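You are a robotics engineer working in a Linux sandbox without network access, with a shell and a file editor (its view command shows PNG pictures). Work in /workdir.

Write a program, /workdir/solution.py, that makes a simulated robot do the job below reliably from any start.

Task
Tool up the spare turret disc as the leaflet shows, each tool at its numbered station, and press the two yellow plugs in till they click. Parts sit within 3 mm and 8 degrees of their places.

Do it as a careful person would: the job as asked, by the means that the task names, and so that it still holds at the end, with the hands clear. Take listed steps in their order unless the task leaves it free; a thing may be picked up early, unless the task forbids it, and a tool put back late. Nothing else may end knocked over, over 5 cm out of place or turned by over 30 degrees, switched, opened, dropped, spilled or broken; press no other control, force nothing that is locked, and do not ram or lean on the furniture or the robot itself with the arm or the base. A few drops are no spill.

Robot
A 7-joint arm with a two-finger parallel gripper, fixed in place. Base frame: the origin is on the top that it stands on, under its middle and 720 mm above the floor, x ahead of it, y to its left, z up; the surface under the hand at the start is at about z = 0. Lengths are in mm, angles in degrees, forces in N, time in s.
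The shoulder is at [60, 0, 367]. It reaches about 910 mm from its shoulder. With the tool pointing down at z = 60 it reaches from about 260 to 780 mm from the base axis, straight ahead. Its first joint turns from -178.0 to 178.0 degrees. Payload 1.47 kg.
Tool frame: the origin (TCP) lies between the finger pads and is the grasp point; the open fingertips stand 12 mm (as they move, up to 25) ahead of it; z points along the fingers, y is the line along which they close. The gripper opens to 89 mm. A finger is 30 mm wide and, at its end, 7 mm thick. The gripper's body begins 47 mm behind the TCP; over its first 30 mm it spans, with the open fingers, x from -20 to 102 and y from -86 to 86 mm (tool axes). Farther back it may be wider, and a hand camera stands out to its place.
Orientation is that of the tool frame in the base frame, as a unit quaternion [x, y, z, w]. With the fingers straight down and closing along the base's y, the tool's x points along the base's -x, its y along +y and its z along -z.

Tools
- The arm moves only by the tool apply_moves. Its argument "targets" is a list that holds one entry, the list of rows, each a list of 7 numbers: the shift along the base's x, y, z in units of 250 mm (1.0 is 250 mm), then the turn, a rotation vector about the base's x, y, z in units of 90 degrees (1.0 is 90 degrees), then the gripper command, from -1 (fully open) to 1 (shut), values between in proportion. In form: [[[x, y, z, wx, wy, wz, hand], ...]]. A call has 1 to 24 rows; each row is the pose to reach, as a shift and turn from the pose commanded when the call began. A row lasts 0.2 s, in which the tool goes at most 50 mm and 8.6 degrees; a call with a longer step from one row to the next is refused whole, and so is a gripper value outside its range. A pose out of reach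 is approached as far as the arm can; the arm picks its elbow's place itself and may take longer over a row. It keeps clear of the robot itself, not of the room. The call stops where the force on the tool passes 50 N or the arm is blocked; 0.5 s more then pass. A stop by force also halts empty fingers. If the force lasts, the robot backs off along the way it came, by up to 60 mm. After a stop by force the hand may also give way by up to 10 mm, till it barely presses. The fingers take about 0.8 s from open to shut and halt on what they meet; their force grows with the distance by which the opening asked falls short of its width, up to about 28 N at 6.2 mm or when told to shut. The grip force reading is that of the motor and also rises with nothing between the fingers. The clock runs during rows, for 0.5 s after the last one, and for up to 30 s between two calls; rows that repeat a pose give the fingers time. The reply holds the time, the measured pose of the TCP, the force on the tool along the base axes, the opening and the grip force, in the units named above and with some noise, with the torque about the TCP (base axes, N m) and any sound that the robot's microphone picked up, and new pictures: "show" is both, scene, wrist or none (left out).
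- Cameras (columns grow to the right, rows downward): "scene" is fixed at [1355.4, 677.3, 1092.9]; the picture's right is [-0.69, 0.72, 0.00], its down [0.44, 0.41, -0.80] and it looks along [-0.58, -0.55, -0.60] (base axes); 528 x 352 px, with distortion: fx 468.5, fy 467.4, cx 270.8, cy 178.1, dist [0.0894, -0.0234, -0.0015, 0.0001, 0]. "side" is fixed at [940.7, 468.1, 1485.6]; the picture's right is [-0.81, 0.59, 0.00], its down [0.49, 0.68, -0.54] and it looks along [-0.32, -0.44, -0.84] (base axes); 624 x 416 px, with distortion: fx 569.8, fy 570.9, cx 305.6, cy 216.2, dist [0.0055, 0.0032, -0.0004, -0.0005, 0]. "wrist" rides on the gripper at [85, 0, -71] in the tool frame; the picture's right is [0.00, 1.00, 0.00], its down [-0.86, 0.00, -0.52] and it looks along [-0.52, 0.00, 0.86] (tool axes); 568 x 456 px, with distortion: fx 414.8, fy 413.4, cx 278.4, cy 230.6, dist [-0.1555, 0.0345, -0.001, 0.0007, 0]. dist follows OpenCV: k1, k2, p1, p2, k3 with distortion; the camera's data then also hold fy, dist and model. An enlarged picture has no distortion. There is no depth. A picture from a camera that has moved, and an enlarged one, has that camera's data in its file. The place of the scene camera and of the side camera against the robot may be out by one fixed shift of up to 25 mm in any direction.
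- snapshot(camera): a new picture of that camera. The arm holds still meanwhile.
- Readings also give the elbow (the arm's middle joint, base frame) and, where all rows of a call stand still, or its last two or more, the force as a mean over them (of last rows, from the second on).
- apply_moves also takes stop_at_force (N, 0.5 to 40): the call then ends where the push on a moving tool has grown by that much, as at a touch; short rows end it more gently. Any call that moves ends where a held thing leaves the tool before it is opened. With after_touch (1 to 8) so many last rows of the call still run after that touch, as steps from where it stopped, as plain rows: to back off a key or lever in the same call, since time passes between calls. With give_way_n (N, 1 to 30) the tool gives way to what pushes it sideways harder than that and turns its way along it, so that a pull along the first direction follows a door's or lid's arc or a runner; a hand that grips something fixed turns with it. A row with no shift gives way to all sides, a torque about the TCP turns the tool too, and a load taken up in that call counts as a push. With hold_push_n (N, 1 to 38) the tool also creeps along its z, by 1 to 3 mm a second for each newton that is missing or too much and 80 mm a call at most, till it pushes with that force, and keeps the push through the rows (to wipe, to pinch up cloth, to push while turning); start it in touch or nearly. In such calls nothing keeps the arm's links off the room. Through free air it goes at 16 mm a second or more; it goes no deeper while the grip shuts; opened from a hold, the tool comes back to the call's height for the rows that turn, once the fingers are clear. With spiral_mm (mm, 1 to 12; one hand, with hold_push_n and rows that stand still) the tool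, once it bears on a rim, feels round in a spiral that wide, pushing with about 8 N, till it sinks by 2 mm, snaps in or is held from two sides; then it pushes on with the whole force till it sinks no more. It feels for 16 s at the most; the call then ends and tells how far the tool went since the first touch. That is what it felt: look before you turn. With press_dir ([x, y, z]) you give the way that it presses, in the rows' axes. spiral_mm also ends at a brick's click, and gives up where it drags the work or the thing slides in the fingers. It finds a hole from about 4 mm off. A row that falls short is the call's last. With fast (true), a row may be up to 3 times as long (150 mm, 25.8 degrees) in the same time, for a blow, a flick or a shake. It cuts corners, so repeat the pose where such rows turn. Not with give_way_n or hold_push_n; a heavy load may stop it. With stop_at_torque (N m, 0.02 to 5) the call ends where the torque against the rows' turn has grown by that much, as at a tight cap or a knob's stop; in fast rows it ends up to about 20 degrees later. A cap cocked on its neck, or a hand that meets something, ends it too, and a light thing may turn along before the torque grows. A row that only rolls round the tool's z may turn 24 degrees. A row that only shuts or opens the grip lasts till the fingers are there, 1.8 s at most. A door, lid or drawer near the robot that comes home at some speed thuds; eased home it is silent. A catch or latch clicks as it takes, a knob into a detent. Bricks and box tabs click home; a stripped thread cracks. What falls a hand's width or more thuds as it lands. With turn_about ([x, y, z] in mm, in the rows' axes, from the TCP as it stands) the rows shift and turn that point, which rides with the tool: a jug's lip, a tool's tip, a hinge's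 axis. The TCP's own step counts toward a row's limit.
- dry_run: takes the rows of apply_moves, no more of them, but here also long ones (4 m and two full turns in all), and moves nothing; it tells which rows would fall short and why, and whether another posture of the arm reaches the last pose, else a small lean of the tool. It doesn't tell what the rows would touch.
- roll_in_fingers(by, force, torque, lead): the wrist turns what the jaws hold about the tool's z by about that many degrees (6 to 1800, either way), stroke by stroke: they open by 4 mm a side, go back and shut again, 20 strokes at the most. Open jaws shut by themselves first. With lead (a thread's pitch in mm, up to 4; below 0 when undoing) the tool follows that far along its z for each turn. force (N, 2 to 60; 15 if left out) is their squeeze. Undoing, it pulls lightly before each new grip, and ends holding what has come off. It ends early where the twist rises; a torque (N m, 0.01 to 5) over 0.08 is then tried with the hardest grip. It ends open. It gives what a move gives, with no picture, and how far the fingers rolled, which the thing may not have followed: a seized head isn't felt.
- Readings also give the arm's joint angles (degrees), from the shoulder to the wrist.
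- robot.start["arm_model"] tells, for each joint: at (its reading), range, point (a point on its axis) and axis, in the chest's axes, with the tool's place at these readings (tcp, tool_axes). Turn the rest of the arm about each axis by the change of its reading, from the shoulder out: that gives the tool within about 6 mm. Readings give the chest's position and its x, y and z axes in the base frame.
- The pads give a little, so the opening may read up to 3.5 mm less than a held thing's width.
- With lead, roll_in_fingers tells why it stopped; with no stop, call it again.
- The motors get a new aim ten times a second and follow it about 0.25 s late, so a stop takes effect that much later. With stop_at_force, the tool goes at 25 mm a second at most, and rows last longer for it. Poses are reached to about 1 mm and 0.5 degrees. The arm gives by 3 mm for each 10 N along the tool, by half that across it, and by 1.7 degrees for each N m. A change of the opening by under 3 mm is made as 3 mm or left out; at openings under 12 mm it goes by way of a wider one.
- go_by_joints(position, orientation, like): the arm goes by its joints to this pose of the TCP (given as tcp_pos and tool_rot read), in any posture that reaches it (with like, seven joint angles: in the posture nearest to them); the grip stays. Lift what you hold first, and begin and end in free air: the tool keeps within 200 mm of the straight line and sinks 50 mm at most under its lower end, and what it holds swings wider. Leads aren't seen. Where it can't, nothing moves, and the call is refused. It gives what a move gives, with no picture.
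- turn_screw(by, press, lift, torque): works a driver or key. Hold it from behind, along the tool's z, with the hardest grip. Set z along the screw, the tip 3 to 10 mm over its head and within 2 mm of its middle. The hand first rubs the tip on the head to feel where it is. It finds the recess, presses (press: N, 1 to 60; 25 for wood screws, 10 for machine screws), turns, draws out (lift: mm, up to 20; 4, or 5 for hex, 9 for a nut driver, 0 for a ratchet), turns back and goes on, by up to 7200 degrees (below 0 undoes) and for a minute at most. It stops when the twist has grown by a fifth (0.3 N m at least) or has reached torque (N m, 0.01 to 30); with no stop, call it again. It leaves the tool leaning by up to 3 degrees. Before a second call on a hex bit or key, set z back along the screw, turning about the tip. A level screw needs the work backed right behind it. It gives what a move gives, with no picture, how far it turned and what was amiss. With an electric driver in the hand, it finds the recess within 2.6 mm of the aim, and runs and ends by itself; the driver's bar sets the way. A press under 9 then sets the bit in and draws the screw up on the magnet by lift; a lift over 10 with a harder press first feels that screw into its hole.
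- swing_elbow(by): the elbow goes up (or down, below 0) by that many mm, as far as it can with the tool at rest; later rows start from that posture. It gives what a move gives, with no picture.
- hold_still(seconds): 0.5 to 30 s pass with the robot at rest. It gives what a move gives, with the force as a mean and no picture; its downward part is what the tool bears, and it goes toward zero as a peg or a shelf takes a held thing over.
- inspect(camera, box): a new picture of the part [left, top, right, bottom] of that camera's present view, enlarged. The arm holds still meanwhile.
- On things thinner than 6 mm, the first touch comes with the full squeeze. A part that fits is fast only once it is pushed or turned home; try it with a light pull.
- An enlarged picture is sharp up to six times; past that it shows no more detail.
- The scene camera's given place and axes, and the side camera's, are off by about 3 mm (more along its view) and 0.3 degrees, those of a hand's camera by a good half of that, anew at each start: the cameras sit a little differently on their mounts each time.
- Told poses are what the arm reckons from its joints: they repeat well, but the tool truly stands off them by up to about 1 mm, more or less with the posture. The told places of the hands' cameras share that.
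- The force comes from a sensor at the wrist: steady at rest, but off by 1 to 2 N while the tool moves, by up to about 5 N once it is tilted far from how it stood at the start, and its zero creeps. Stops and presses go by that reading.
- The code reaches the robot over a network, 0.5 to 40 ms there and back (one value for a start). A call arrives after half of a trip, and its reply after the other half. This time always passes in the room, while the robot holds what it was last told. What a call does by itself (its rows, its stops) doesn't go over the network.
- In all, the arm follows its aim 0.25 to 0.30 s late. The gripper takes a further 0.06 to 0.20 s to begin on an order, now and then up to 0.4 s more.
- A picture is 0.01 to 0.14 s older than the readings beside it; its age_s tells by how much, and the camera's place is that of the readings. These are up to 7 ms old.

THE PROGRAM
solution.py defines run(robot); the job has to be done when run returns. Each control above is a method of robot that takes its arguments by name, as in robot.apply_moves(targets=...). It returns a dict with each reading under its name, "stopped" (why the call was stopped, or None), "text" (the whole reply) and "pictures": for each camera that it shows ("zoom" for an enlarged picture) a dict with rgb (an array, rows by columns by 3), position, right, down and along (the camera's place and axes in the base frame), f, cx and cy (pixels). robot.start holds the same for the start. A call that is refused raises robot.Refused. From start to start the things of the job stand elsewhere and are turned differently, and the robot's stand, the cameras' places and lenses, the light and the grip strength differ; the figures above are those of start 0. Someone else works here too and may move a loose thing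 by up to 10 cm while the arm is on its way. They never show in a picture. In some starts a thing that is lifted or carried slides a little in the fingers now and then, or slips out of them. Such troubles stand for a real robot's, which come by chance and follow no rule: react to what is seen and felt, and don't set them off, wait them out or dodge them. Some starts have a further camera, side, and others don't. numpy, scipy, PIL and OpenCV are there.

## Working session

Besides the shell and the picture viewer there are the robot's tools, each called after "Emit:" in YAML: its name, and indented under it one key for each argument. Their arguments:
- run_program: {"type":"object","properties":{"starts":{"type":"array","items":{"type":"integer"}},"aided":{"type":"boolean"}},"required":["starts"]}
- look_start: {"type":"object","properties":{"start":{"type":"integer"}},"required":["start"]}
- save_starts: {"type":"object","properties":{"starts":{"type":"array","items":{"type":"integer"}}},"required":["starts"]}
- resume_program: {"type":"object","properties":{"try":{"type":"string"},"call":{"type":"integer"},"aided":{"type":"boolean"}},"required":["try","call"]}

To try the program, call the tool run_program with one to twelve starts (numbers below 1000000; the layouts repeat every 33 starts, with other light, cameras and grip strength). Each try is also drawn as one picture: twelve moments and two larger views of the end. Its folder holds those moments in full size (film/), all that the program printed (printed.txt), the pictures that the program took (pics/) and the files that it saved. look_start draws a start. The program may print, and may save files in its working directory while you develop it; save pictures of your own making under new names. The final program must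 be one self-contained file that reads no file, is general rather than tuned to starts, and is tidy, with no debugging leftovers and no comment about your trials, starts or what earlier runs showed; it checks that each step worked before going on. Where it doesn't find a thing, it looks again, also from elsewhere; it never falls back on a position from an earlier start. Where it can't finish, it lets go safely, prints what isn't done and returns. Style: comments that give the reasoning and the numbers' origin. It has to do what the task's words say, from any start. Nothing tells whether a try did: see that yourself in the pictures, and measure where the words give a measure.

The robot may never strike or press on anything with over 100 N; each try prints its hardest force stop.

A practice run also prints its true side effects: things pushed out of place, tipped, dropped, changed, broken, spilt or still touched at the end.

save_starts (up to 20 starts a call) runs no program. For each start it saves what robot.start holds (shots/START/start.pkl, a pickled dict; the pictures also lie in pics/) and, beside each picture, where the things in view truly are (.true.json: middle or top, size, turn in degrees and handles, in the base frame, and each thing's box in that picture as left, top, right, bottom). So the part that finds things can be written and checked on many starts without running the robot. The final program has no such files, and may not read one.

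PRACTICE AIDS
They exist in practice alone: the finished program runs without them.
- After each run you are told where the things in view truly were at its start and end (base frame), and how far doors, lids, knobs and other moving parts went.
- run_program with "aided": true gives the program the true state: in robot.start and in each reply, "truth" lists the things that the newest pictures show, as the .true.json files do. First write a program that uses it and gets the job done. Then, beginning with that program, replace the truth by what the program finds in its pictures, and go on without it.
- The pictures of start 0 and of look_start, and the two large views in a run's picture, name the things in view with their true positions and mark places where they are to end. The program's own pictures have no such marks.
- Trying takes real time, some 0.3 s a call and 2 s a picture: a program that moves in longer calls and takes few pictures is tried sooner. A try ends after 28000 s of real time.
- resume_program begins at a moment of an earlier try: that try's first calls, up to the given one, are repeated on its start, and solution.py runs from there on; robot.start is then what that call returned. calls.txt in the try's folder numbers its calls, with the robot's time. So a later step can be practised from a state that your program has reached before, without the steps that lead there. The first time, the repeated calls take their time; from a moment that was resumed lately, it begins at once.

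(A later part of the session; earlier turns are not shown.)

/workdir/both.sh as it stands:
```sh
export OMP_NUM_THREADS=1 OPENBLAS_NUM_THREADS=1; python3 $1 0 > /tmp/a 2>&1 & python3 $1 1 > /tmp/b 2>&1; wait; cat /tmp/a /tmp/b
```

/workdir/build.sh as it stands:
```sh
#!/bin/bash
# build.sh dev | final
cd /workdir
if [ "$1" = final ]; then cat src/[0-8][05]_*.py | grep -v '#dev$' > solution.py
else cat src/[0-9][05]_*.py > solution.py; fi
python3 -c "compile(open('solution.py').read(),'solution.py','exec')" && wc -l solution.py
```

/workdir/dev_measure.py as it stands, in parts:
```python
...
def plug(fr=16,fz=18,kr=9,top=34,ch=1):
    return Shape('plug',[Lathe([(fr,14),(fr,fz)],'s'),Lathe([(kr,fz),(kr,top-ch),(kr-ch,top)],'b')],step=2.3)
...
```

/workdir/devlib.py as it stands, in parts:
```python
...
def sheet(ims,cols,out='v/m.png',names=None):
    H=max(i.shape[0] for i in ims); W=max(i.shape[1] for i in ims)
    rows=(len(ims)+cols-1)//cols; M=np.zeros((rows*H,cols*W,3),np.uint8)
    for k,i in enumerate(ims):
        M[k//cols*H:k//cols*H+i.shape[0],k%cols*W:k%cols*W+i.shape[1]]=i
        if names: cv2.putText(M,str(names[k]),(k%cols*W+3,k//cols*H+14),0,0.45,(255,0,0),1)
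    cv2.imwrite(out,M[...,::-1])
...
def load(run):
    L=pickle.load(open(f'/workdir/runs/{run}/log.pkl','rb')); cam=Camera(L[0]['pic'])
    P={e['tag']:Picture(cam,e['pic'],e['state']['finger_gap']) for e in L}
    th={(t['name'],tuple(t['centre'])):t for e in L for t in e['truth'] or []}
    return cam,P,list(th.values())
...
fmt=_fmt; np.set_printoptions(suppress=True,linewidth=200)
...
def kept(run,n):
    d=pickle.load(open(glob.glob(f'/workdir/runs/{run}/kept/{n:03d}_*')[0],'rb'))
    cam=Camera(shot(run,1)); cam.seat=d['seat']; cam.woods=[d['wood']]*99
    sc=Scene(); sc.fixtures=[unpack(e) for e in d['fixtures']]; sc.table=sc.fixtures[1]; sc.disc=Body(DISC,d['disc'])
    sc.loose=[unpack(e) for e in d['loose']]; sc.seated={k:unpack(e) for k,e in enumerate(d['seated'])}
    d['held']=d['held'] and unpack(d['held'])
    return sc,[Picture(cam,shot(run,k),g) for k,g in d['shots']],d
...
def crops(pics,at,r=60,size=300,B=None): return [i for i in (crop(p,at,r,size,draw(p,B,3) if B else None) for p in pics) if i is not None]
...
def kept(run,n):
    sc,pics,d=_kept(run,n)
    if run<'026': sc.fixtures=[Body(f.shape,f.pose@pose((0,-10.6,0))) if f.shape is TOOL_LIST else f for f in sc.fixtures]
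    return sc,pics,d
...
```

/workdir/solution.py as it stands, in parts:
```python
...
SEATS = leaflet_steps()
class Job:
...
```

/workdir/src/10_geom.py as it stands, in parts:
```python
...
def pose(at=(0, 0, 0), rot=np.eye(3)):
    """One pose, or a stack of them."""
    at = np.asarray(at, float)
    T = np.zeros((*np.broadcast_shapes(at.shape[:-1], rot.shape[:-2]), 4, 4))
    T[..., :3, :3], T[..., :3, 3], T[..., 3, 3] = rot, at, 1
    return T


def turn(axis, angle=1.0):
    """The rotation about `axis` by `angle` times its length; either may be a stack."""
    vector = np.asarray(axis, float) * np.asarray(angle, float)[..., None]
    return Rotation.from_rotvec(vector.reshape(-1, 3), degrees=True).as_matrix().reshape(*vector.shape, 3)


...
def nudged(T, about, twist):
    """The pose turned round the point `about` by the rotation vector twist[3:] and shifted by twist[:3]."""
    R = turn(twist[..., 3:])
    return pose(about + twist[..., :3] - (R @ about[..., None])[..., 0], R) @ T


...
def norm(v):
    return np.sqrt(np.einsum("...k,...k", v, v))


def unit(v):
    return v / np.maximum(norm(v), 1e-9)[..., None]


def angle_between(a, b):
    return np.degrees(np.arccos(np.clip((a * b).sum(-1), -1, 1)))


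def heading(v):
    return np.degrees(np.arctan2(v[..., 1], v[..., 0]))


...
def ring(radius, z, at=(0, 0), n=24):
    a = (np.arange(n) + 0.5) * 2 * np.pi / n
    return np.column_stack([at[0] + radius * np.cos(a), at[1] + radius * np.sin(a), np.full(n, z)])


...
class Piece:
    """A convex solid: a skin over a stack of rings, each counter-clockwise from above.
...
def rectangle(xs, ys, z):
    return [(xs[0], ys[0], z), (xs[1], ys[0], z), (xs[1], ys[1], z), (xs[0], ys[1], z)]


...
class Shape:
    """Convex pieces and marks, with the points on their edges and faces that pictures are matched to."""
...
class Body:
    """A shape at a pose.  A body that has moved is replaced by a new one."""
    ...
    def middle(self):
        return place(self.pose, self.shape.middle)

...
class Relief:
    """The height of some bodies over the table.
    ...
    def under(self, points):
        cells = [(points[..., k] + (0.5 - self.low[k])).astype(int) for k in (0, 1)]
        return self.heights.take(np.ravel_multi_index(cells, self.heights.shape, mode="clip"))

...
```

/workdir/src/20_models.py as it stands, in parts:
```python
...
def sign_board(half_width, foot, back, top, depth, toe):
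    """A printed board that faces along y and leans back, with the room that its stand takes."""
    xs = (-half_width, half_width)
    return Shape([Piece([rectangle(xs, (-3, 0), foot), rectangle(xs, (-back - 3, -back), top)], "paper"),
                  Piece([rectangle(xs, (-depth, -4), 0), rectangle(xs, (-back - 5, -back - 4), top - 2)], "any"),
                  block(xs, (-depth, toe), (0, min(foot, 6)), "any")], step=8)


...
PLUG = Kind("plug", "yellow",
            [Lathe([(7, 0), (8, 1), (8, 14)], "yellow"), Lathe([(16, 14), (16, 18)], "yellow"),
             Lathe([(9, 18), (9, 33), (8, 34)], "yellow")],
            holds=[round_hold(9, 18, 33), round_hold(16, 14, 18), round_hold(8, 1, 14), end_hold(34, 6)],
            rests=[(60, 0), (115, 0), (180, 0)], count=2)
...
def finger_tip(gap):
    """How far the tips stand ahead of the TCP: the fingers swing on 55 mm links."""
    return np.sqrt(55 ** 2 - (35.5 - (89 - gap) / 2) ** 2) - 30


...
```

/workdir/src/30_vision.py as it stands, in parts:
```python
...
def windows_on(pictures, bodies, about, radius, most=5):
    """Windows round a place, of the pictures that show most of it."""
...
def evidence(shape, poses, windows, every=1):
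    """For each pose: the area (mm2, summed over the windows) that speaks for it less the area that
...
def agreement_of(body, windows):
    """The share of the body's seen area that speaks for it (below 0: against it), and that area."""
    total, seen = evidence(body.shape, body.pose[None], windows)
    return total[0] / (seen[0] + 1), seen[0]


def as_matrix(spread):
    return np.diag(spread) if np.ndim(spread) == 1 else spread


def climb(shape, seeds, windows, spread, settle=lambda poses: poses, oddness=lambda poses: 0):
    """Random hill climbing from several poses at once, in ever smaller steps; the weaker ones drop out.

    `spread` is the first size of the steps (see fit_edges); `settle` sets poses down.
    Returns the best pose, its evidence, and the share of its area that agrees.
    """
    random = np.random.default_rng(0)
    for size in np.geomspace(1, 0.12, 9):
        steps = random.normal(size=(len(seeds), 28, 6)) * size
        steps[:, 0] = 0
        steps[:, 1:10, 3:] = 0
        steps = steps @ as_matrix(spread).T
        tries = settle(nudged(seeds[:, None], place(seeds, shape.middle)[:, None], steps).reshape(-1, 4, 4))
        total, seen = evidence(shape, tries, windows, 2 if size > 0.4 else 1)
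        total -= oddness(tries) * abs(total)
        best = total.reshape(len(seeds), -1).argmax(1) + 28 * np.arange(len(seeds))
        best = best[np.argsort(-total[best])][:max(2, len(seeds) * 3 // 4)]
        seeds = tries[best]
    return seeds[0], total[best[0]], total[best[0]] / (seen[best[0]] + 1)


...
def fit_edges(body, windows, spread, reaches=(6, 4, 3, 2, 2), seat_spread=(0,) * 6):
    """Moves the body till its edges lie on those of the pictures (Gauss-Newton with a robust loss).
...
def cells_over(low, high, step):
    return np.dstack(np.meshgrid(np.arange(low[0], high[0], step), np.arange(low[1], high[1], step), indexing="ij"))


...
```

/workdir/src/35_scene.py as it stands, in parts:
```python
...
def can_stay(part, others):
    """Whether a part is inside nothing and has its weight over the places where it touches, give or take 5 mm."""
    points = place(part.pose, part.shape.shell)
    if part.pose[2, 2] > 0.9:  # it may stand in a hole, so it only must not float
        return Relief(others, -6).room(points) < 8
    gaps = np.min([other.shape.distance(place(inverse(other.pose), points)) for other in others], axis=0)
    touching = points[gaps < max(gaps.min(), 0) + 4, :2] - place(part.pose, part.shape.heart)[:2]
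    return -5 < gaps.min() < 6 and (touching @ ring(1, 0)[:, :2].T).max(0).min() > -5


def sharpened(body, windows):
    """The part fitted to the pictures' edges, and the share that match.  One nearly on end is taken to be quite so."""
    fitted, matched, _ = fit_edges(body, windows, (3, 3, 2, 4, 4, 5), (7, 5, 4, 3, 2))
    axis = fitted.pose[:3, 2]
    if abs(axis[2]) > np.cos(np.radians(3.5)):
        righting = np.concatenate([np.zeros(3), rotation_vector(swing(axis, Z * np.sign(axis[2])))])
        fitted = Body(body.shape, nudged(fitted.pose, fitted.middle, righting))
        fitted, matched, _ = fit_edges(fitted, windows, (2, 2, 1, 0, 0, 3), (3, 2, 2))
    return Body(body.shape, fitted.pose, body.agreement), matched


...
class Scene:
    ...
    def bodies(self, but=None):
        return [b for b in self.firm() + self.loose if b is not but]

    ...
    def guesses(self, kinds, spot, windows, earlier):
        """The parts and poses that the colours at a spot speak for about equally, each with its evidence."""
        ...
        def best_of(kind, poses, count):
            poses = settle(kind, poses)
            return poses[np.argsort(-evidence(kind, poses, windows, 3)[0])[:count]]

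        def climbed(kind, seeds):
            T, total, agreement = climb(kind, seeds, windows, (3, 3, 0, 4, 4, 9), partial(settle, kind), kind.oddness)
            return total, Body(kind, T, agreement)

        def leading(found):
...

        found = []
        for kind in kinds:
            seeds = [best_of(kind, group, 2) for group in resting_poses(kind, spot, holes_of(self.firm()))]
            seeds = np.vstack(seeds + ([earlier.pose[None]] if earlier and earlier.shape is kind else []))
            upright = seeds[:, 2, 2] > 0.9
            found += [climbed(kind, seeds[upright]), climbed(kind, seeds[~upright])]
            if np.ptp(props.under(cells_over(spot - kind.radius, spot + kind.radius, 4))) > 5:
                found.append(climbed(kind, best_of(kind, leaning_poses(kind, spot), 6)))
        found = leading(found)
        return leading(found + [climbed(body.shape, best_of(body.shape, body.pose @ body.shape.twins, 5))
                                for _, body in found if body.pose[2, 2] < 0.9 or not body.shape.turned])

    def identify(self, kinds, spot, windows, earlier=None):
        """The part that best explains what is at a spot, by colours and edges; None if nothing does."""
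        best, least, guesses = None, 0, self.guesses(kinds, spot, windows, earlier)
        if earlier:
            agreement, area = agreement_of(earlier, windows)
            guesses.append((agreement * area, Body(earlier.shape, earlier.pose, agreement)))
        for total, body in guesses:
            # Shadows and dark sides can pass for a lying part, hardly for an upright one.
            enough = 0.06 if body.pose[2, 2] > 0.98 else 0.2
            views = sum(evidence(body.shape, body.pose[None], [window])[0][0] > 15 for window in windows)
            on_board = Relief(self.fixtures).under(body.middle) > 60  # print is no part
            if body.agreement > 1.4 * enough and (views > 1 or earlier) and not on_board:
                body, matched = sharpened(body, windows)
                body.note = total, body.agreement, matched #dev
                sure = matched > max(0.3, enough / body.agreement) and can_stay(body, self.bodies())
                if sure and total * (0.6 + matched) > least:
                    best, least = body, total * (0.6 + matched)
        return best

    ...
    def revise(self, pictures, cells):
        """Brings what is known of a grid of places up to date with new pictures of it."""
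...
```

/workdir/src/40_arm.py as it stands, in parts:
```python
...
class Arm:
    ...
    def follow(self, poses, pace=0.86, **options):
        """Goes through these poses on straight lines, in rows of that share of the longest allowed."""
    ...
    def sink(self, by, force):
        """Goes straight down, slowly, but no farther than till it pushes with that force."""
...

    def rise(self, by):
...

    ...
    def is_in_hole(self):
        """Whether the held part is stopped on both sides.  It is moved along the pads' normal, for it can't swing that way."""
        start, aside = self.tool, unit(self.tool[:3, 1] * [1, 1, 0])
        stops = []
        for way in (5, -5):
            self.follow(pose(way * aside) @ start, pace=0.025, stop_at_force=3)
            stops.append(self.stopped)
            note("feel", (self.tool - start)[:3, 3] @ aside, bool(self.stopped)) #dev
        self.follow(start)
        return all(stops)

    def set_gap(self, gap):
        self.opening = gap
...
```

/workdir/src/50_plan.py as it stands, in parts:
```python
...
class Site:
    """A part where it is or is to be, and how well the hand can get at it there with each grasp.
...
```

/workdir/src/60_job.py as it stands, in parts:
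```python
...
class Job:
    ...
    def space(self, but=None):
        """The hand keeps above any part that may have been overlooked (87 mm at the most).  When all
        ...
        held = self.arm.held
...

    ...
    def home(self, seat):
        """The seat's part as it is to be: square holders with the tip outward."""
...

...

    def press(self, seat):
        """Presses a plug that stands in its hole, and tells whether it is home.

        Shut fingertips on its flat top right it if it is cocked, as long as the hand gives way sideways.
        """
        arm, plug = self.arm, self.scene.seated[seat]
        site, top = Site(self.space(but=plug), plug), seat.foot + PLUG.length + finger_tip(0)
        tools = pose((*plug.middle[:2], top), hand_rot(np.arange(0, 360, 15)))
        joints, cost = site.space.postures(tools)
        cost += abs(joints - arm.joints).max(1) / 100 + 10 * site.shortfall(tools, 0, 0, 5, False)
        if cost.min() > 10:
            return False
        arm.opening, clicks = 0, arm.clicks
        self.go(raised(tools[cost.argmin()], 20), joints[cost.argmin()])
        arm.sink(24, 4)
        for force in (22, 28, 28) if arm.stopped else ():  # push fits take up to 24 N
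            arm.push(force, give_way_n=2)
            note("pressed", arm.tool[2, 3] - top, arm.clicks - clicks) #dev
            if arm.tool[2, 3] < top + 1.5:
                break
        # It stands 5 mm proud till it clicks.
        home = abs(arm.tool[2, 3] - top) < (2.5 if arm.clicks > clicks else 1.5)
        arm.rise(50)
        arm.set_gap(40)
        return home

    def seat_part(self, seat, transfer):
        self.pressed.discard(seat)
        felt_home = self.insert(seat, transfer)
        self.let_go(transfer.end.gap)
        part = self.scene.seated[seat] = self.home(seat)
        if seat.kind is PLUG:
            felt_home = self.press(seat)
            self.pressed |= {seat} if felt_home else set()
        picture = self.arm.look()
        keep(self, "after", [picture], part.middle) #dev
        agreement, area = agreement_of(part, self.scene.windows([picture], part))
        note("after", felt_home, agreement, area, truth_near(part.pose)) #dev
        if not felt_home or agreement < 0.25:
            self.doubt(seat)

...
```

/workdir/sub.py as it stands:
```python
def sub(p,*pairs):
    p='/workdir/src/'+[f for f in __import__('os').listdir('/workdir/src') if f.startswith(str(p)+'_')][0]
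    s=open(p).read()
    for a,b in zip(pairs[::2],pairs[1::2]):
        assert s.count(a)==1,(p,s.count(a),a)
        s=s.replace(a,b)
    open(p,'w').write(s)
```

View /workdir/v/m.png

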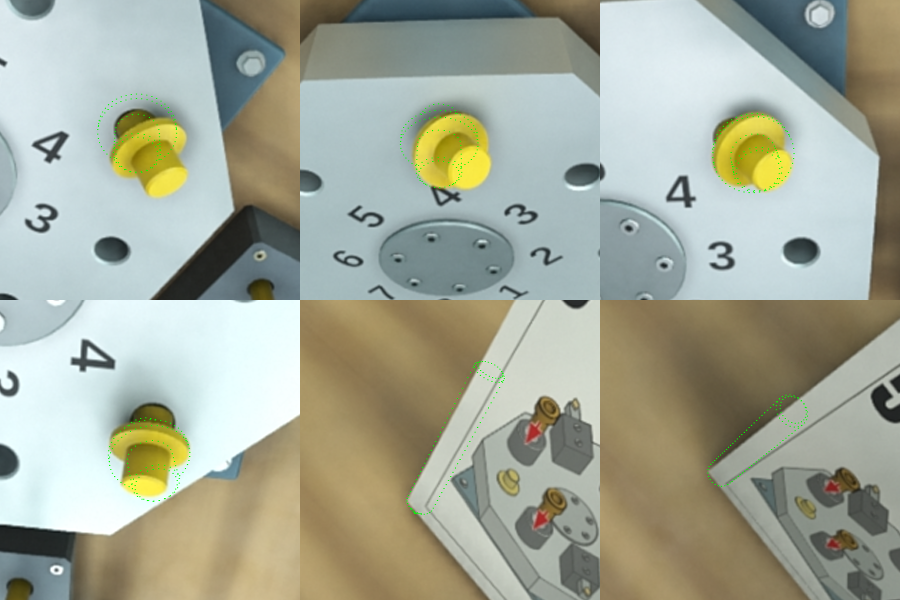

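```bash
cd /workdir && python3 - <<'E'
from sub import sub
sub(20, '''    xs = (-half_width, half_width)
    return Shape([Piece([rectangle(xs, (-3, 0), foot), rectangle(xs, (-back - 3, -back), top)], "paper"),
                  Piece([rectangle(xs, (-depth, -4), 0), rectangle(xs, (-back - 5, -back - 4), top - 2)], "any"),
''','''    xs, wider = (-half_width, half_width), (-half_width - 7, half_width + 7)  # a stray strip of paper looks like steel
    return Shape([Piece([rectangle(xs, (-3, 0), foot), rectangle(xs, (-back - 3, -back), top)], "paper"),
                  Piece([rectangle(wider, (-depth, -4), 0), rectangle(wider, (-back - 5, -back - 4), top - 2)], "any"),
''')
sub(35, '''        found = leading(found)
        return leading(found + [climbed(body.shape, best_of(body.shape, body.pose @ body.shape.twins, 5))
                                for _, body in found if body.pose[2, 2] < 0.9 or not body.shape.turned])
''','''        found = leading(found)
        found = leading(found + [climbed(body.shape, best_of(body.shape, body.pose @ body.shape.twins, 5))
                                 for _, body in found if body.pose[2, 2] < 0.9 or not body.shape.turned])
        # It may also hang askew in a hole or lie on another part, so the best is once more tried at any height.
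        for most, body in sorted(found, key=lambda guess: guess[0])[-1:]:
            T, total, agreement = climb(body.shape, np.array([body.pose] * 3), windows, (3, 3, 3, 10, 10, 10))
            found += [(total, Body(body.shape, T, agreement))] * (total > 1.1 * most)
        return found
''')
sub(40, '''        """Whether the held part is stopped on both sides.  It is moved along the pads' normal, for it can't swing that way."""
        start, aside = self.tool, unit(self.tool[:3, 1] * [1, 1, 0])
        stops = []
''','''        """Whether the held part, lifted off whatever it rests on, is stopped on both sides.

        It is moved along the line in which the fingers close, for it can't swing that way.
        """
        self.rise(3.5)
        start, aside, stops = self.tool, unit(self.tool[:3, 1] * [1, 1, 0]), []
''',
'''        self.follow(start)
        return all(stops)
''','''        self.follow(start)
        self.sink(3.5, 4)
        return all(stops)
''')
sub(60, '''        part = self.scene.seated[seat] = self.home(seat)
        if seat.kind is PLUG:
            felt_home = self.press(seat)
            self.pressed |= {seat} if felt_home else set()
''','''        part = self.home(seat)
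        self.scene.loose.append(part)
        if seat.kind is PLUG:
            felt_home = self.press(part)
            self.pressed |= {seat} if felt_home else set()
        self.scene.seated[seat] = self.scene.loose.pop()
''',
'''    def press(self, seat):
''','''    def press(self, plug):
''',
'''        arm, plug = self.arm, self.scene.seated[seat]
        site, top = Site(self.space(but=plug), plug), seat.foot + PLUG.length + finger_tip(0)
''','''        arm, site = self.arm, Site(self.space(but=plug), plug)
        top = plug.pose[2, 3] + PLUG.length + finger_tip(0)
''')
E
cat t23.py; cat > t32.py <<'E'
from devlib import *
import devlib
for n in (7,8,119,90):
    sc,pics,d=kept('028_start44',n)
    t=time.process_time(); sc.revise(pics,cells_over(d['about']-100,d['about']+100,4))
    print(n,[(b.shape.name,b.middle.round(),int(angle_between(b.pose[:3,2],Z)),fmt(getattr(b,'note',0))) for b in sc.loose if norm(b.middle-d['about'])<50],time.process_time()-t)
E
python3 t32.py
```

```text
# regression: all close/search/survey pictures in which something lies, or that went wrong.  python3 t23.py shard ; env RUNS, MODE=bad|odd|all
from devlib import *
def cases(mode):
    out=[]
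    for run in sorted(os.path.basename(r) for g in os.environ.get('RUNS','02[3-9]_*').split() for r in glob.glob('runs/'+g)):
        cur=None; flag={}
        for l in open(f'runs/{run}/log.txt'):
            w=l.split()
            if len(w)>4 and w[2]=='kept': cur=int(w[3]) if w[4] in('close','search','survey') else None; flag[cur]=0
            elif cur and len(w)>3 and w[2] in('close','search','survey'):
                if any(k in l for k in('EXTRA','WRONG','MISSING')): flag[cur]=2
                elif 'T0/0' not in l and 'T0/1 ' not in l: flag[cur]=max(flag[cur],1)
        out+=[(run,n) for n,f in flag.items() if n and f>={'bad':2,'odd':1,'all':0}[mode]]
    return out
def redo(run,n):
    sc,pics,d=kept(run,n); th=[t for t in d['truth'] if t['name'].split()[0] in SH]
    # drop old ghosts
    sc.loose=[b for b in sc.loose if any(SH[t['name'].split()[0]] is b.shape and norm(b.middle-t['centre'])<30 for t in th) or norm((b.middle-d['about'])[:2])<30]
    if d['tag']=='close':
        sc.revise(pics,cells_over(d['about']-100,d['about']+100,4)); near=lambda p,r:norm((p-d['about'])[:2])<r
    else:
        sc.loose=[]; sc.find_parts(pics,sc.cells(4)); near=lambda p,r:True
    B=sc.loose+list(sc.seated.values()); out=[]
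    for t in th:
        c=np.array(t['centre']); S=SH[t['name'].split()[0]]
        b=min([b for b in B if b.shape is S],key=lambda b:norm(b.middle-c),default=None)
        if b is None or norm(b.middle-c)>25:
            if near(c,80): out.append('MISSING %s %s T%d'%(S.name,np.int_(c),t['tilt']))
            continue
        B.remove(b); tilt=angle_between(b.pose[:3,2],Z)
        if near(c,60) and hasattr(b,'note') and (norm(b.middle-c)>(4 if d['tag']=='close' else 7) or abs(tilt-t['tilt'])>9): out.append('off %s %s e%s T%d/%d %s'%(S.name,np.int_(c),fmt(b.middle-c),tilt,t['tilt'],fmt(b.note)))
    out+=['GHOST %s %s T%d %s'%(b.shape.name,np.int_(b.middle),angle_between(b.pose[:3,2],Z),fmt(b.note)) for b in B if hasattr(b,'note')]
    return sc,pics,d,out
if __name__=='__main__':
    C=cases(os.environ.get('MODE','bad')); T=[]
    C=[c for c in C if c[0]!='023_start3']
    for run,n in C[int(sys.argv[1])::2]:
        t=time.time(); sc,pics,d,out=redo(run,n); T.append(time.time()-t)
        for o in out: print(run,n,d['tag'],o,flush=True)
    import resource; print(len(T),'time',np.mean(T),np.max(T),'MB',resource.getrusage(0).ru_maxrss//1024)Traceback (most recent call last):
  File "/workdir/t32.py", line 5, in <module>
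    t=time.process_time(); sc.revise(pics,cells_over(d['about']-100,d['about']+100,4))
                           ~~~~~~~~~^^^^^^^^^^^^^^^^^^^^^^^^^^^^^^^^^^^^^^^^^^^^^^^^^^
  File "/workdir/src/35_scene.py", line 252, in revise
    body = self.identify(self.unseated(LOOK_ALIKES[earlier.shape.paint]), earlier.middle, windows, earlier)
  File "/workdir/src/35_scene.py", line 210, in identify
    best, least, guesses = None, 0, self.guesses(kinds, spot, windows, earlier)
                                    ~~~~~~~~~~~~^^^^^^^^^^^^^^^^^^^^^^^^^^^^^^^
  File "/workdir/src/35_scene.py", line 205, in guesses
    found += [(total, Body(body.shape, T, agreement))] * (total > 1.1 * most)
             ~~~~~~~~~~~~~~~~~~~~~~~~~~~~~~~~~~~~~~~~~~^~~~~~~~~~~~~~~~~~~~~~
TypeError: can't multiply sequence by non-int of type 'numpy.bool'
```

```bash
cd /workdir && python3 - <<'E'
from sub import sub
sub(35, '''            found += [(total, Body(body.shape, T, agreement))] * (total > 1.1 * most)
''','''            if total > 1.1 * most:
                found.append((total, Body(body.shape, T, agreement)))
''')
E
python3 t32.py; time RUNS="024_* 025_* 027_*" MODE=odd bash both.sh t23.py
```

```text
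7 [('plug', array([ 279., -293.,   64.]), 11, '(1015.04 0.81 0.32)')] 5.304041077
8 [] 3.1587705580000005
119 [('plug', array([ 281., -291.,   61.]), 23, '(887.30 0.81 0.57)')] 0.5975170990000009
90 [('spot drill', array([ 678., -541.,   37.]), 47, '(713.84 0.65 0.36)')] 1.2242399209999988
024_start20 78 search MISSING spot drill [346 148  96] T0
024_start20 92 search MISSING spot drill [346 148  96] T0
024_start22 80 search MISSING spot drill [ 299 -140   96] T0
024_start22 93 search MISSING spot drill [ 299 -140   96] T0
024_start22 93 search GHOST spot drill [ 262 -204   89] T11 (127.59 0.14 0.45)
024_start23 88 search MISSING spot drill [346 148  96] T0
024_start23 102 search MISSING spot drill [346 148  96] T0
025_start28 1 survey MISSING spot drill [  57 -286   45] T0
025_start32 92 close MISSING spot drill [ 272 -222   79] T51
025_start32 110 close MISSING spot drill [ 272 -222   79] T51
025_start32 112 close MISSING spot drill [ 272 -222   79] T51
025_start32 115 close MISSING spot drill [ 272 -222   79] T51
025_start5 29 close off round holder [807 359  32] e[-0.6 3.6 1.9] T3/0 (2593.16 0.83 0.69)
80 time 3.493364930152893 35.26690459251404 MB 253
024_start15 44 close MISSING round holder [287 196  32] T180
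024_start20 79 search MISSING spot drill [346 148  96] T0
024_start20 93 search MISSING spot drill [346 148  96] T0
024_start22 79 search MISSING spot drill [ 299 -140   96] T0
024_start22 92 search MISSING spot drill [ 299 -140   96] T0
024_start23 87 search MISSING spot drill [346 148  96] T0
024_start23 101 search MISSING spot drill [346 148  96] T0
024_start24 25 close off round holder [411 -67  25] e[6.3 -5.8 -5.3] T89/91 (2532.07 0.77 0.76)
024_start24 25 close MISSING round holder [418 -73  20] T90
025_start32 91 search MISSING spot drill [ 272 -222   79] T51
025_start32 95 search off spot drill [ 272 -222   79] e[-0.7 -3.6 -2.1] T128/51 (1116.40 0.41 0.59)
025_start32 109 close MISSING spot drill [ 272 -222   79] T51
025_start32 111 search off spot drill [ 272 -222   79] e[-1.4 -3.8 -3.3] T129/51 (1081.90 0.39 0.62)
025_start32 113 search MISSING spot drill [ 272 -222   79] T51
025_start32 113 search GHOST spot drill [  70 -312   10] T91 (1249.44 0.53 0.45)
027_start33 37 close MISSING round holder [ 754 -137   32] T0
027_start40 1 survey GHOST spot drill [  72 -640   50] T96 (795.33 0.52 0.72)
80 time 3.943256476521492 30.98435068130493 MB 269
real	5m16.230s
user	9m39.495s
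sys	0m7.852s
```

```bash
cd /workdir && cat > t31.py <<'E'
from devlib import *
ims=[]
for run,n,at,r in (('028_start44',90,(676,-532,33),90),('027_start40',1,(72,-640,50),90),('027_start33',37,(754,-137,32),90)):
    sc,pics,d=kept(run,n); print(n,d['tag'],[(b.shape.name,b.middle.round()) for b in sc.loose if norm(b.middle-at)<50])
    ims+=crops(sorted(pics,key=lambda p:norm(p.eye-at)),at,r,400,[b for b in sc.fixtures[2:]])[:2]
sheet(ims,3)
E
python3 t31.py; grep fixture runs/028_start44/log.txt runs/027_start40/log.txt; python3 - <<'E'
import pickle,glob
for r in ('028_start44','027_start40'):
    d=pickle.load(open(glob.glob(f'/workdir/runs/{r}/kept/001_*')[0],'rb'))
    print([ (t['name'],t['centre'],t['yaw'],t.get('size')) for t in d['truth'] if 'leaf' in t['name'] or 'list' in t['name']],[(f[0],f[1][:2,3].round(1)) for f in d['fixtures'][2:]])
E
```

```text
90 close [('spot drill', array([ 677., -532.,   33.]))]
1 survey [('spot drill', array([  84., -641.,   50.]))]
37 close [('round holder', array([ 756., -136.,   33.]))]
runs/028_start44/log.txt: 26   33.9 fixture alu 0.61 [351.7 -230.0] -179.97
runs/028_start44/log.txt: 26   33.9 fixture orange 0.85 [636.9 -199.7] -0.08
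runs/028_start44/log.txt: 26   33.9 fixture slate 0.56 [86.9 -200.1] 0.24
runs/028_start44/log.txt: 26   33.9 fixture paper 0.59 [460.5 -493.3] -4.83
runs/028_start44/log.txt: 26   33.9 fixture paper 0.42 [122.6 -588.6] 0.60
runs/027_start40/log.txt: 25   28.5 fixture alu 0.76 [300.5 -280.0] 89.95
runs/027_start40/log.txt: 25   28.5 fixture orange 0.82 [585.8 -250.1] 0.01
runs/027_start40/log.txt: 25   28.5 fixture slate 0.89 [35.3 -250.1] -0.01
runs/027_start40/log.txt: 25   28.5 fixture paper 0.46 [405.4 -558.6] -2.48
runs/027_start40/log.txt: 25   28.5 fixture paper 0.57 [75.3 -636.6] 0.09
[] [('HOLDER_RACK', array([ 636.3, -199.6])), ('TOOL_RACK', array([  86.2, -199.8])), ('LEAFLET', array([ 459.9, -493.1])), ('TOOL_LIST', array([ 122.6, -587.7]))]
[] [('HOLDER_RACK', array([ 585.8, -250.8])), ('TOOL_RACK', array([  35.1, -250.8])), ('LEAFLET', array([ 403.3, -559.6])), ('TOOL_LIST', array([  74.4, -637. ]))]
```

View /workdir/v/m.png

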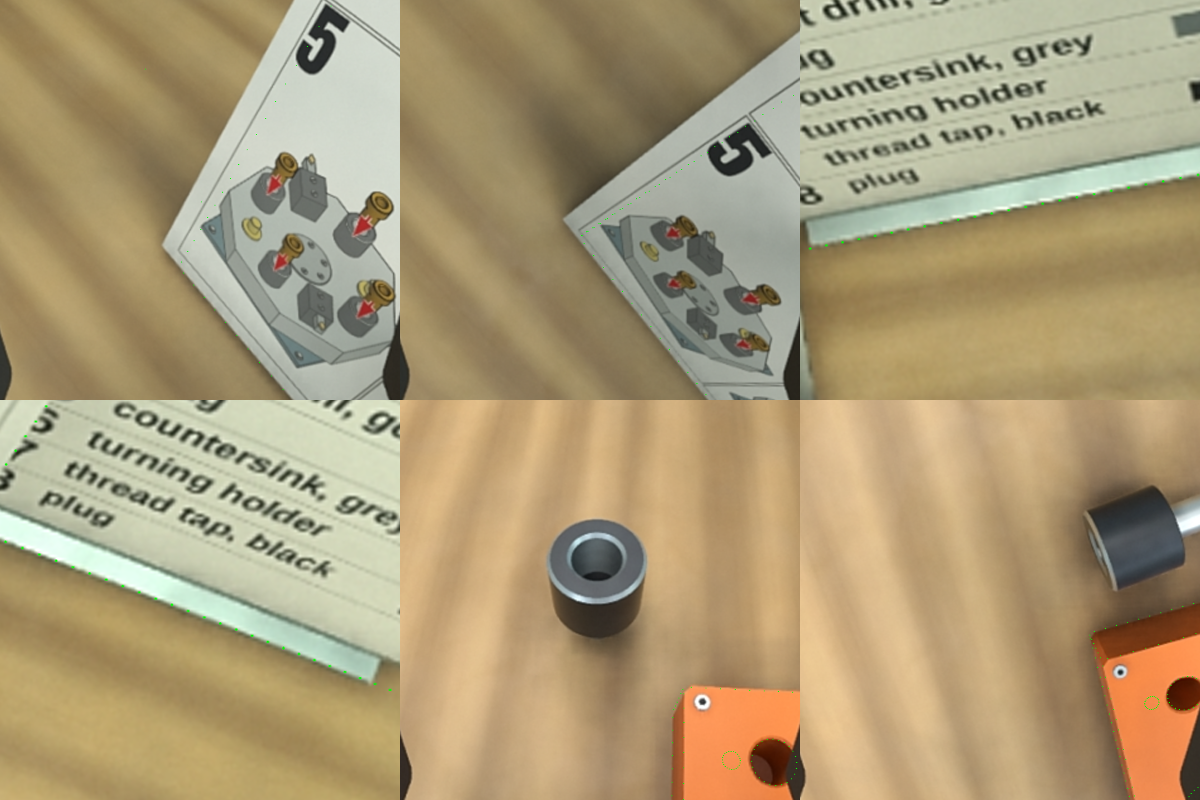

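```bash
cd /workdir && python3 - <<'E'
from sub import sub
sub(20, '''    xs, wider = (-half_width, half_width), (-half_width - 7, half_width + 7)  # a stray strip of paper looks like steel
    return Shape([Piece([rectangle(xs, (-3, 0), foot), rectangle(xs, (-back - 3, -back), top)], "paper"),
                  Piece([rectangle(wider, (-depth, -4), 0), rectangle(wider, (-back - 5, -back - 4), top - 2)], "any"),
''','''    xs = (-half_width, half_width)
    return Shape([Piece([rectangle(xs, (-3, 0), foot), rectangle(xs, (-back - 3, -back), top)], "paper"),
                  Piece([rectangle(xs, (-depth, -4), 0), rectangle(xs, (-back - 5, -back - 4), top - 2)], "any"),
''')
sub(35, '''        found = leading(found + [climbed(body.shape, best_of(body.shape, body.pose @ body.shape.twins, 5))
                                 for _, body in found if body.pose[2, 2] < 0.9 or not body.shape.turned])
        # It may also hang askew in a hole or lie on another part, so the best is once more tried at any height.
        for most, body in sorted(found, key=lambda guess: guess[0])[-1:]:
            T, total, agreement = climb(body.shape, np.array([body.pose] * 3), windows, (3, 3, 3, 10, 10, 10))
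            if total > 1.1 * most:
                found.append((total, Body(body.shape, T, agreement)))
        return found
''','''        return leading(found + [climbed(body.shape, best_of(body.shape, body.pose @ body.shape.twins, 5))
                                for _, body in found if body.pose[2, 2] < 0.9 or not body.shape.turned])
''',
'''            on_board = Relief(self.fixtures).under(body.middle) > 60  # print is no part
''','''            # Print is no part, and the boards' pale margins and ledges are no steel.
            on_board = Relief(self.fixtures[2:], 25 * (body.shape.paint == "steel")).under(body.middle) > 60
''',
'''    fitted, matched, _ = fit_edges(body, windows, (3, 3, 2, 4, 4, 5), (7, 5, 4, 3, 2))
    axis''','''    def fit_from(T):
        return fit_edges(Body(body.shape, T), windows, (3, 3, 2, 4, 4, 5), (7, 5, 4, 3, 2))

    fitted, matched, _ = fit_from(body.pose)
    for _ in range(2):  # colours hardly tell the slant of a part that hangs askew in a hole
        if matched < 0.42 and body.agreement > 0.6:
            tilts = np.hstack([np.zeros((6, 3)), ring(16, 0, n=6)])
            tilted = max(map(fit_from, nudged(fitted.pose, fitted.middle, tilts)), key=lambda fit: fit[1])
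            fitted, matched = tilted[:2] if tilted[1] > 1.2 * matched else (fitted, matched)
    axis''')
E
python3 t32.py
```

```text
7 [('plug', array([ 279., -294.,   63.]), 62, '(958.16 0.74 0.31)')] 5.968665751
8 [('plug', array([ 279., -292.,   63.]), 37, '(943.00 0.65 0.32)')] 4.186078902
119 [('plug', array([ 281., -291.,   61.]), 23, '(887.30 0.81 0.57)')] 0.8893332530000002
90 [] 1.642517894000001
```

```bash
cd /workdir && cat > t33.py <<'E'
from devlib import *
for n in (7,8):
    sc,pics,d=kept('028_start44',n); sc.loose=[b for b in sc.loose if norm(b.middle-d['about'])>40]
    W=windows_on(pics,sc.bodies(),np.array([280,-293,61.]),85); R=[]
    for h in range(0,360,20):
      for tl in (15,32,45):
        T=pose((280,-293,61),turn(Z,h)@turn(Y,tl))@pose(-PLUG.middle)
        b,m,k=fit_edges(Body(PLUG,T),W,(3,3,2,4,4,5),(7,5,4,3,2)); R.append((m,k,h,tl,b))
    for m,k,h,tl,b in sorted(R,key=lambda r:-r[0])[:4]: print(n,'%.2f %.0f'%(m,k),h,tl,b.middle.round(),int(angle_between(b.pose[:3,2],Z)),int(heading(b.pose[:3,2])),fmt(agreement_of(b,W)),can_stay(b,sc.bodies()))
    for t,b in sc.guesses([PLUG],np.array([280,-293,61.]),W,None): print('  guess',int(t),b.middle.round(),int(angle_between(b.pose[:3,2],Z)),int(heading(b.pose[:3,2])),fmt(b.agreement))
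E
python3 t33.py
```

```text
7 0.67 161 160 32 [ 280. -292.   61.] 31 172 (0.96 1014.63) False
7 0.67 159 180 32 [ 280. -292.   61.] 31 174 (0.94 1024.55) False
7 0.65 155 140 15 [ 280. -292.   61.] 29 172 (0.96 1020.82) False
7 0.64 154 160 15 [ 280. -292.   61.] 29 173 (0.95 1039.75) False
  guess 939 [ 279. -293.   65.] 3 -130 0.80
  guess 952 [ 280. -292.   63.] 60 -84 0.78
  guess 890 [ 278. -292.   65.] 132 74 0.73
  guess 926 [ 278. -293.   63.] 116 70 0.76
  guess 907 [ 278. -294.   65.] 40 -103 0.75
8 0.69 159 180 32 [ 280. -292.   61.] 32 173 (0.94 978.10) False
8 0.68 157 160 45 [ 280. -292.   61.] 33 171 (0.94 962.11) False
8 0.68 156 180 45 [ 280. -292.   61.] 33 172 (0.94 983.92) False
8 0.67 156 200 32 [ 280. -292.   61.] 32 174 (0.94 954.54) False
  guess 901 [ 280. -293.   66.] 4 -34 0.77
  guess 846 [ 279. -293.   65.] 59 -36 0.69
  guess 777 [ 278. -294.   67.] 154 131 0.63
  guess 820 [ 281. -295.   65.] 29 -38 0.72
```

```bash
cd /workdir && python3 - <<'E'
from sub import sub
sub(35, '''    def fit_from(T):
        return fit_edges(Body(body.shape, T), windows, (3, 3, 2, 4, 4, 5), (7, 5, 4, 3, 2))

    fitted, matched, _ = fit_from(body.pose)
    for _ in range(2):  # colours hardly tell the slant of a part that hangs askew in a hole
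        if matched < 0.42 and body.agreement > 0.6:
            tilts = np.hstack([np.zeros((6, 3)), ring(16, 0, n=6)])
            tilted = max(map(fit_from, nudged(fitted.pose, fitted.middle, tilts)), key=lambda fit: fit[1])
            fitted, matched = tilted[:2] if tilted[1] > 1.2 * matched else (fitted, matched)
    axis''','''    fitted, matched, _ = fit_edges(body, windows, (3, 3, 2, 4, 4, 5), (7, 5, 4, 3, 2))
    axis''',
'''    touching = points[''','''    gaps[(gaps < 0) & (Relief(others, -2).under(points) < points[:, 2])] = 0  # in a hole
    touching = points[''',
'''            return poses[np.argsort(-evidence(kind, poses, windows, 3)[0])[:count]]
''','''            return poses[np.argsort(-merit(*evidence(kind, poses, windows, 3)))[:count]]
''')
sub(30, '''def as_matrix(spread):
''','''def merit(total, seen):
    """Evidence, discounted where much speaks against it; else the pose that covers the most would win."""
    return total * np.sqrt(np.clip(total / (seen + 1), 0.2, 1))


def as_matrix(spread):
''',
'''        best = total.reshape(len(seeds), -1).argmax(1) + 28 * np.arange(len(seeds))
        best = best[np.argsort(-total[best])][:max(2, len(seeds) * 3 // 4)]
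''','''        merits = merit(total, seen)
        best = merits.reshape(len(seeds), -1).argmax(1) + 28 * np.arange(len(seeds))
        best = best[np.argsort(-merits[best])][:max(2, len(seeds) * 3 // 4)]
''')
E
python3 t32.py; python3 t33.py | grep guess;  time RUNS="024_* 025_* 027_*" MODE=odd bash both.sh t23.py | grep -v "search MISSING spot drill .* 96"
```

```text
7 [('plug', array([ 279., -293.,   63.]), 12, '(1020.96 0.80 0.35)')] 5.553044127
8 [('plug', array([ 280., -292.,   61.]), 32, '(999.25 0.83 0.68)')] 3.086423948
119 [('plug', array([ 281., -291.,   61.]), 28, '(874.76 0.81 0.72)')] 0.6581844549999989
90 [] 1.653847623999999
  guess 937 [ 279. -294.   65.] 2 -125 0.81
  guess 948 [ 280. -292.   63.] 59 -89 0.80
  guess 891 [ 278. -293.   65.] 132 64 0.72
  guess 921 [ 279. -294.   63.] 121 82 0.76
  guess 872 [ 280. -293.   62.] 38 -128 0.80
  guess 872 [ 280. -293.   65.] 4 2 0.76
  guess 801 [ 281. -292.   59.] 179 120 0.78
  guess 856 [ 279. -294.   66.] 9 -4 0.75
  guess 882 [ 279. -294.   66.] 0 -21 0.75
024_start22 93 search GHOST spot drill [ 262 -204   89] T11 (127.59 0.14 0.45)
025_start28 1 survey MISSING spot drill [  57 -286   45] T0
025_start32 1 survey GHOST spot drill [ 151 -271    4] T90 (547.66 0.40 0.50)
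025_start32 92 close MISSING spot drill [ 272 -222   79] T51
025_start32 110 close MISSING spot drill [ 272 -222   79] T51
025_start32 112 close MISSING spot drill [ 272 -222   79] T51
025_start32 115 close MISSING spot drill [ 272 -222   79] T51
025_start5 29 close off round holder [807 359  32] e[-0.5 3.6 1.8] T3/0 (2614.69 0.84 0.69)
80 time 3.531901490688324 35.25688052177429 MB 259
024_start15 44 close MISSING round holder [287 196  32] T180
024_start24 25 close off round holder [411 -67  25] e[6.3 -5.7 -5.2] T89/91 (2516.04 0.78 0.74)
024_start24 25 close MISSING round holder [418 -73  20] T90
025_start32 91 search MISSING spot drill [ 272 -222   79] T51
025_start32 91 search GHOST spot drill [ -29 -309    4] T89 (1038.88 0.72 0.55)
025_start32 95 search MISSING spot drill [ 272 -222   79] T51
025_start32 109 close MISSING spot drill [ 272 -222   79] T51
025_start32 113 search MISSING spot drill [ 272 -222   79] T51
025_start32 113 search GHOST spot drill [  78 -312    9] T85 (1046.19 0.61 0.40)
027_start33 37 close MISSING round holder [ 754 -137   32] T0
80 time 3.9047987520694734 31.69931983947754 MB 271
real	5m13.285s
user	9m39.485s
sys	0m7.846s
```

```bash
cd /workdir && python3 - <<'E'
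from sub import sub
sub(30, '''    return total * np.sqrt(np.clip(total / (seen + 1), 0.2, 1))
''','''    return total * np.clip(total / (seen + 1), 0.75, 1)
''',
'''    """Evidence, discounted where much speaks against it; else the pose that covers the most would win."""
''','''    """Evidence, with a bonus where next to nothing speaks against it; else the pose that covers the most would win."""
''')
E
python3 t32.py; ./build.sh dev; cat > exp_rim.py <<'E'

# experiment: aim 7 mm off at the first go for some seats
_see_hole = Job.see_hole; _N = Counter()
def _off_hole(self, seat, picture, part):
    _N[seat] += 1
    off = turn(Z, 77 * SEATS.index(seat))[:2, 0] * 7 * (_N[seat] <= 2 and seat.station in (1, 3, 2, 4, 7))
    return _see_hole(self, seat, picture, part) + off
Job.see_hole = _off_hole
E
cat exp_rim.py >> solution.py
```

```text
7 [('plug', array([ 279., -293.,   64.]), 16, '(1008.13 0.82 0.32)')] 5.168472057
8 [('plug', array([ 280., -292.,   61.]), 29, '(841.46 0.83 0.66)')] 2.250422434999999
119 [('plug', array([ 281., -291.,   61.]), 28, '(823.30 0.80 0.71)')] 0.5061317209999991
90 [] 1.605413390999999
2167 solution.py
```

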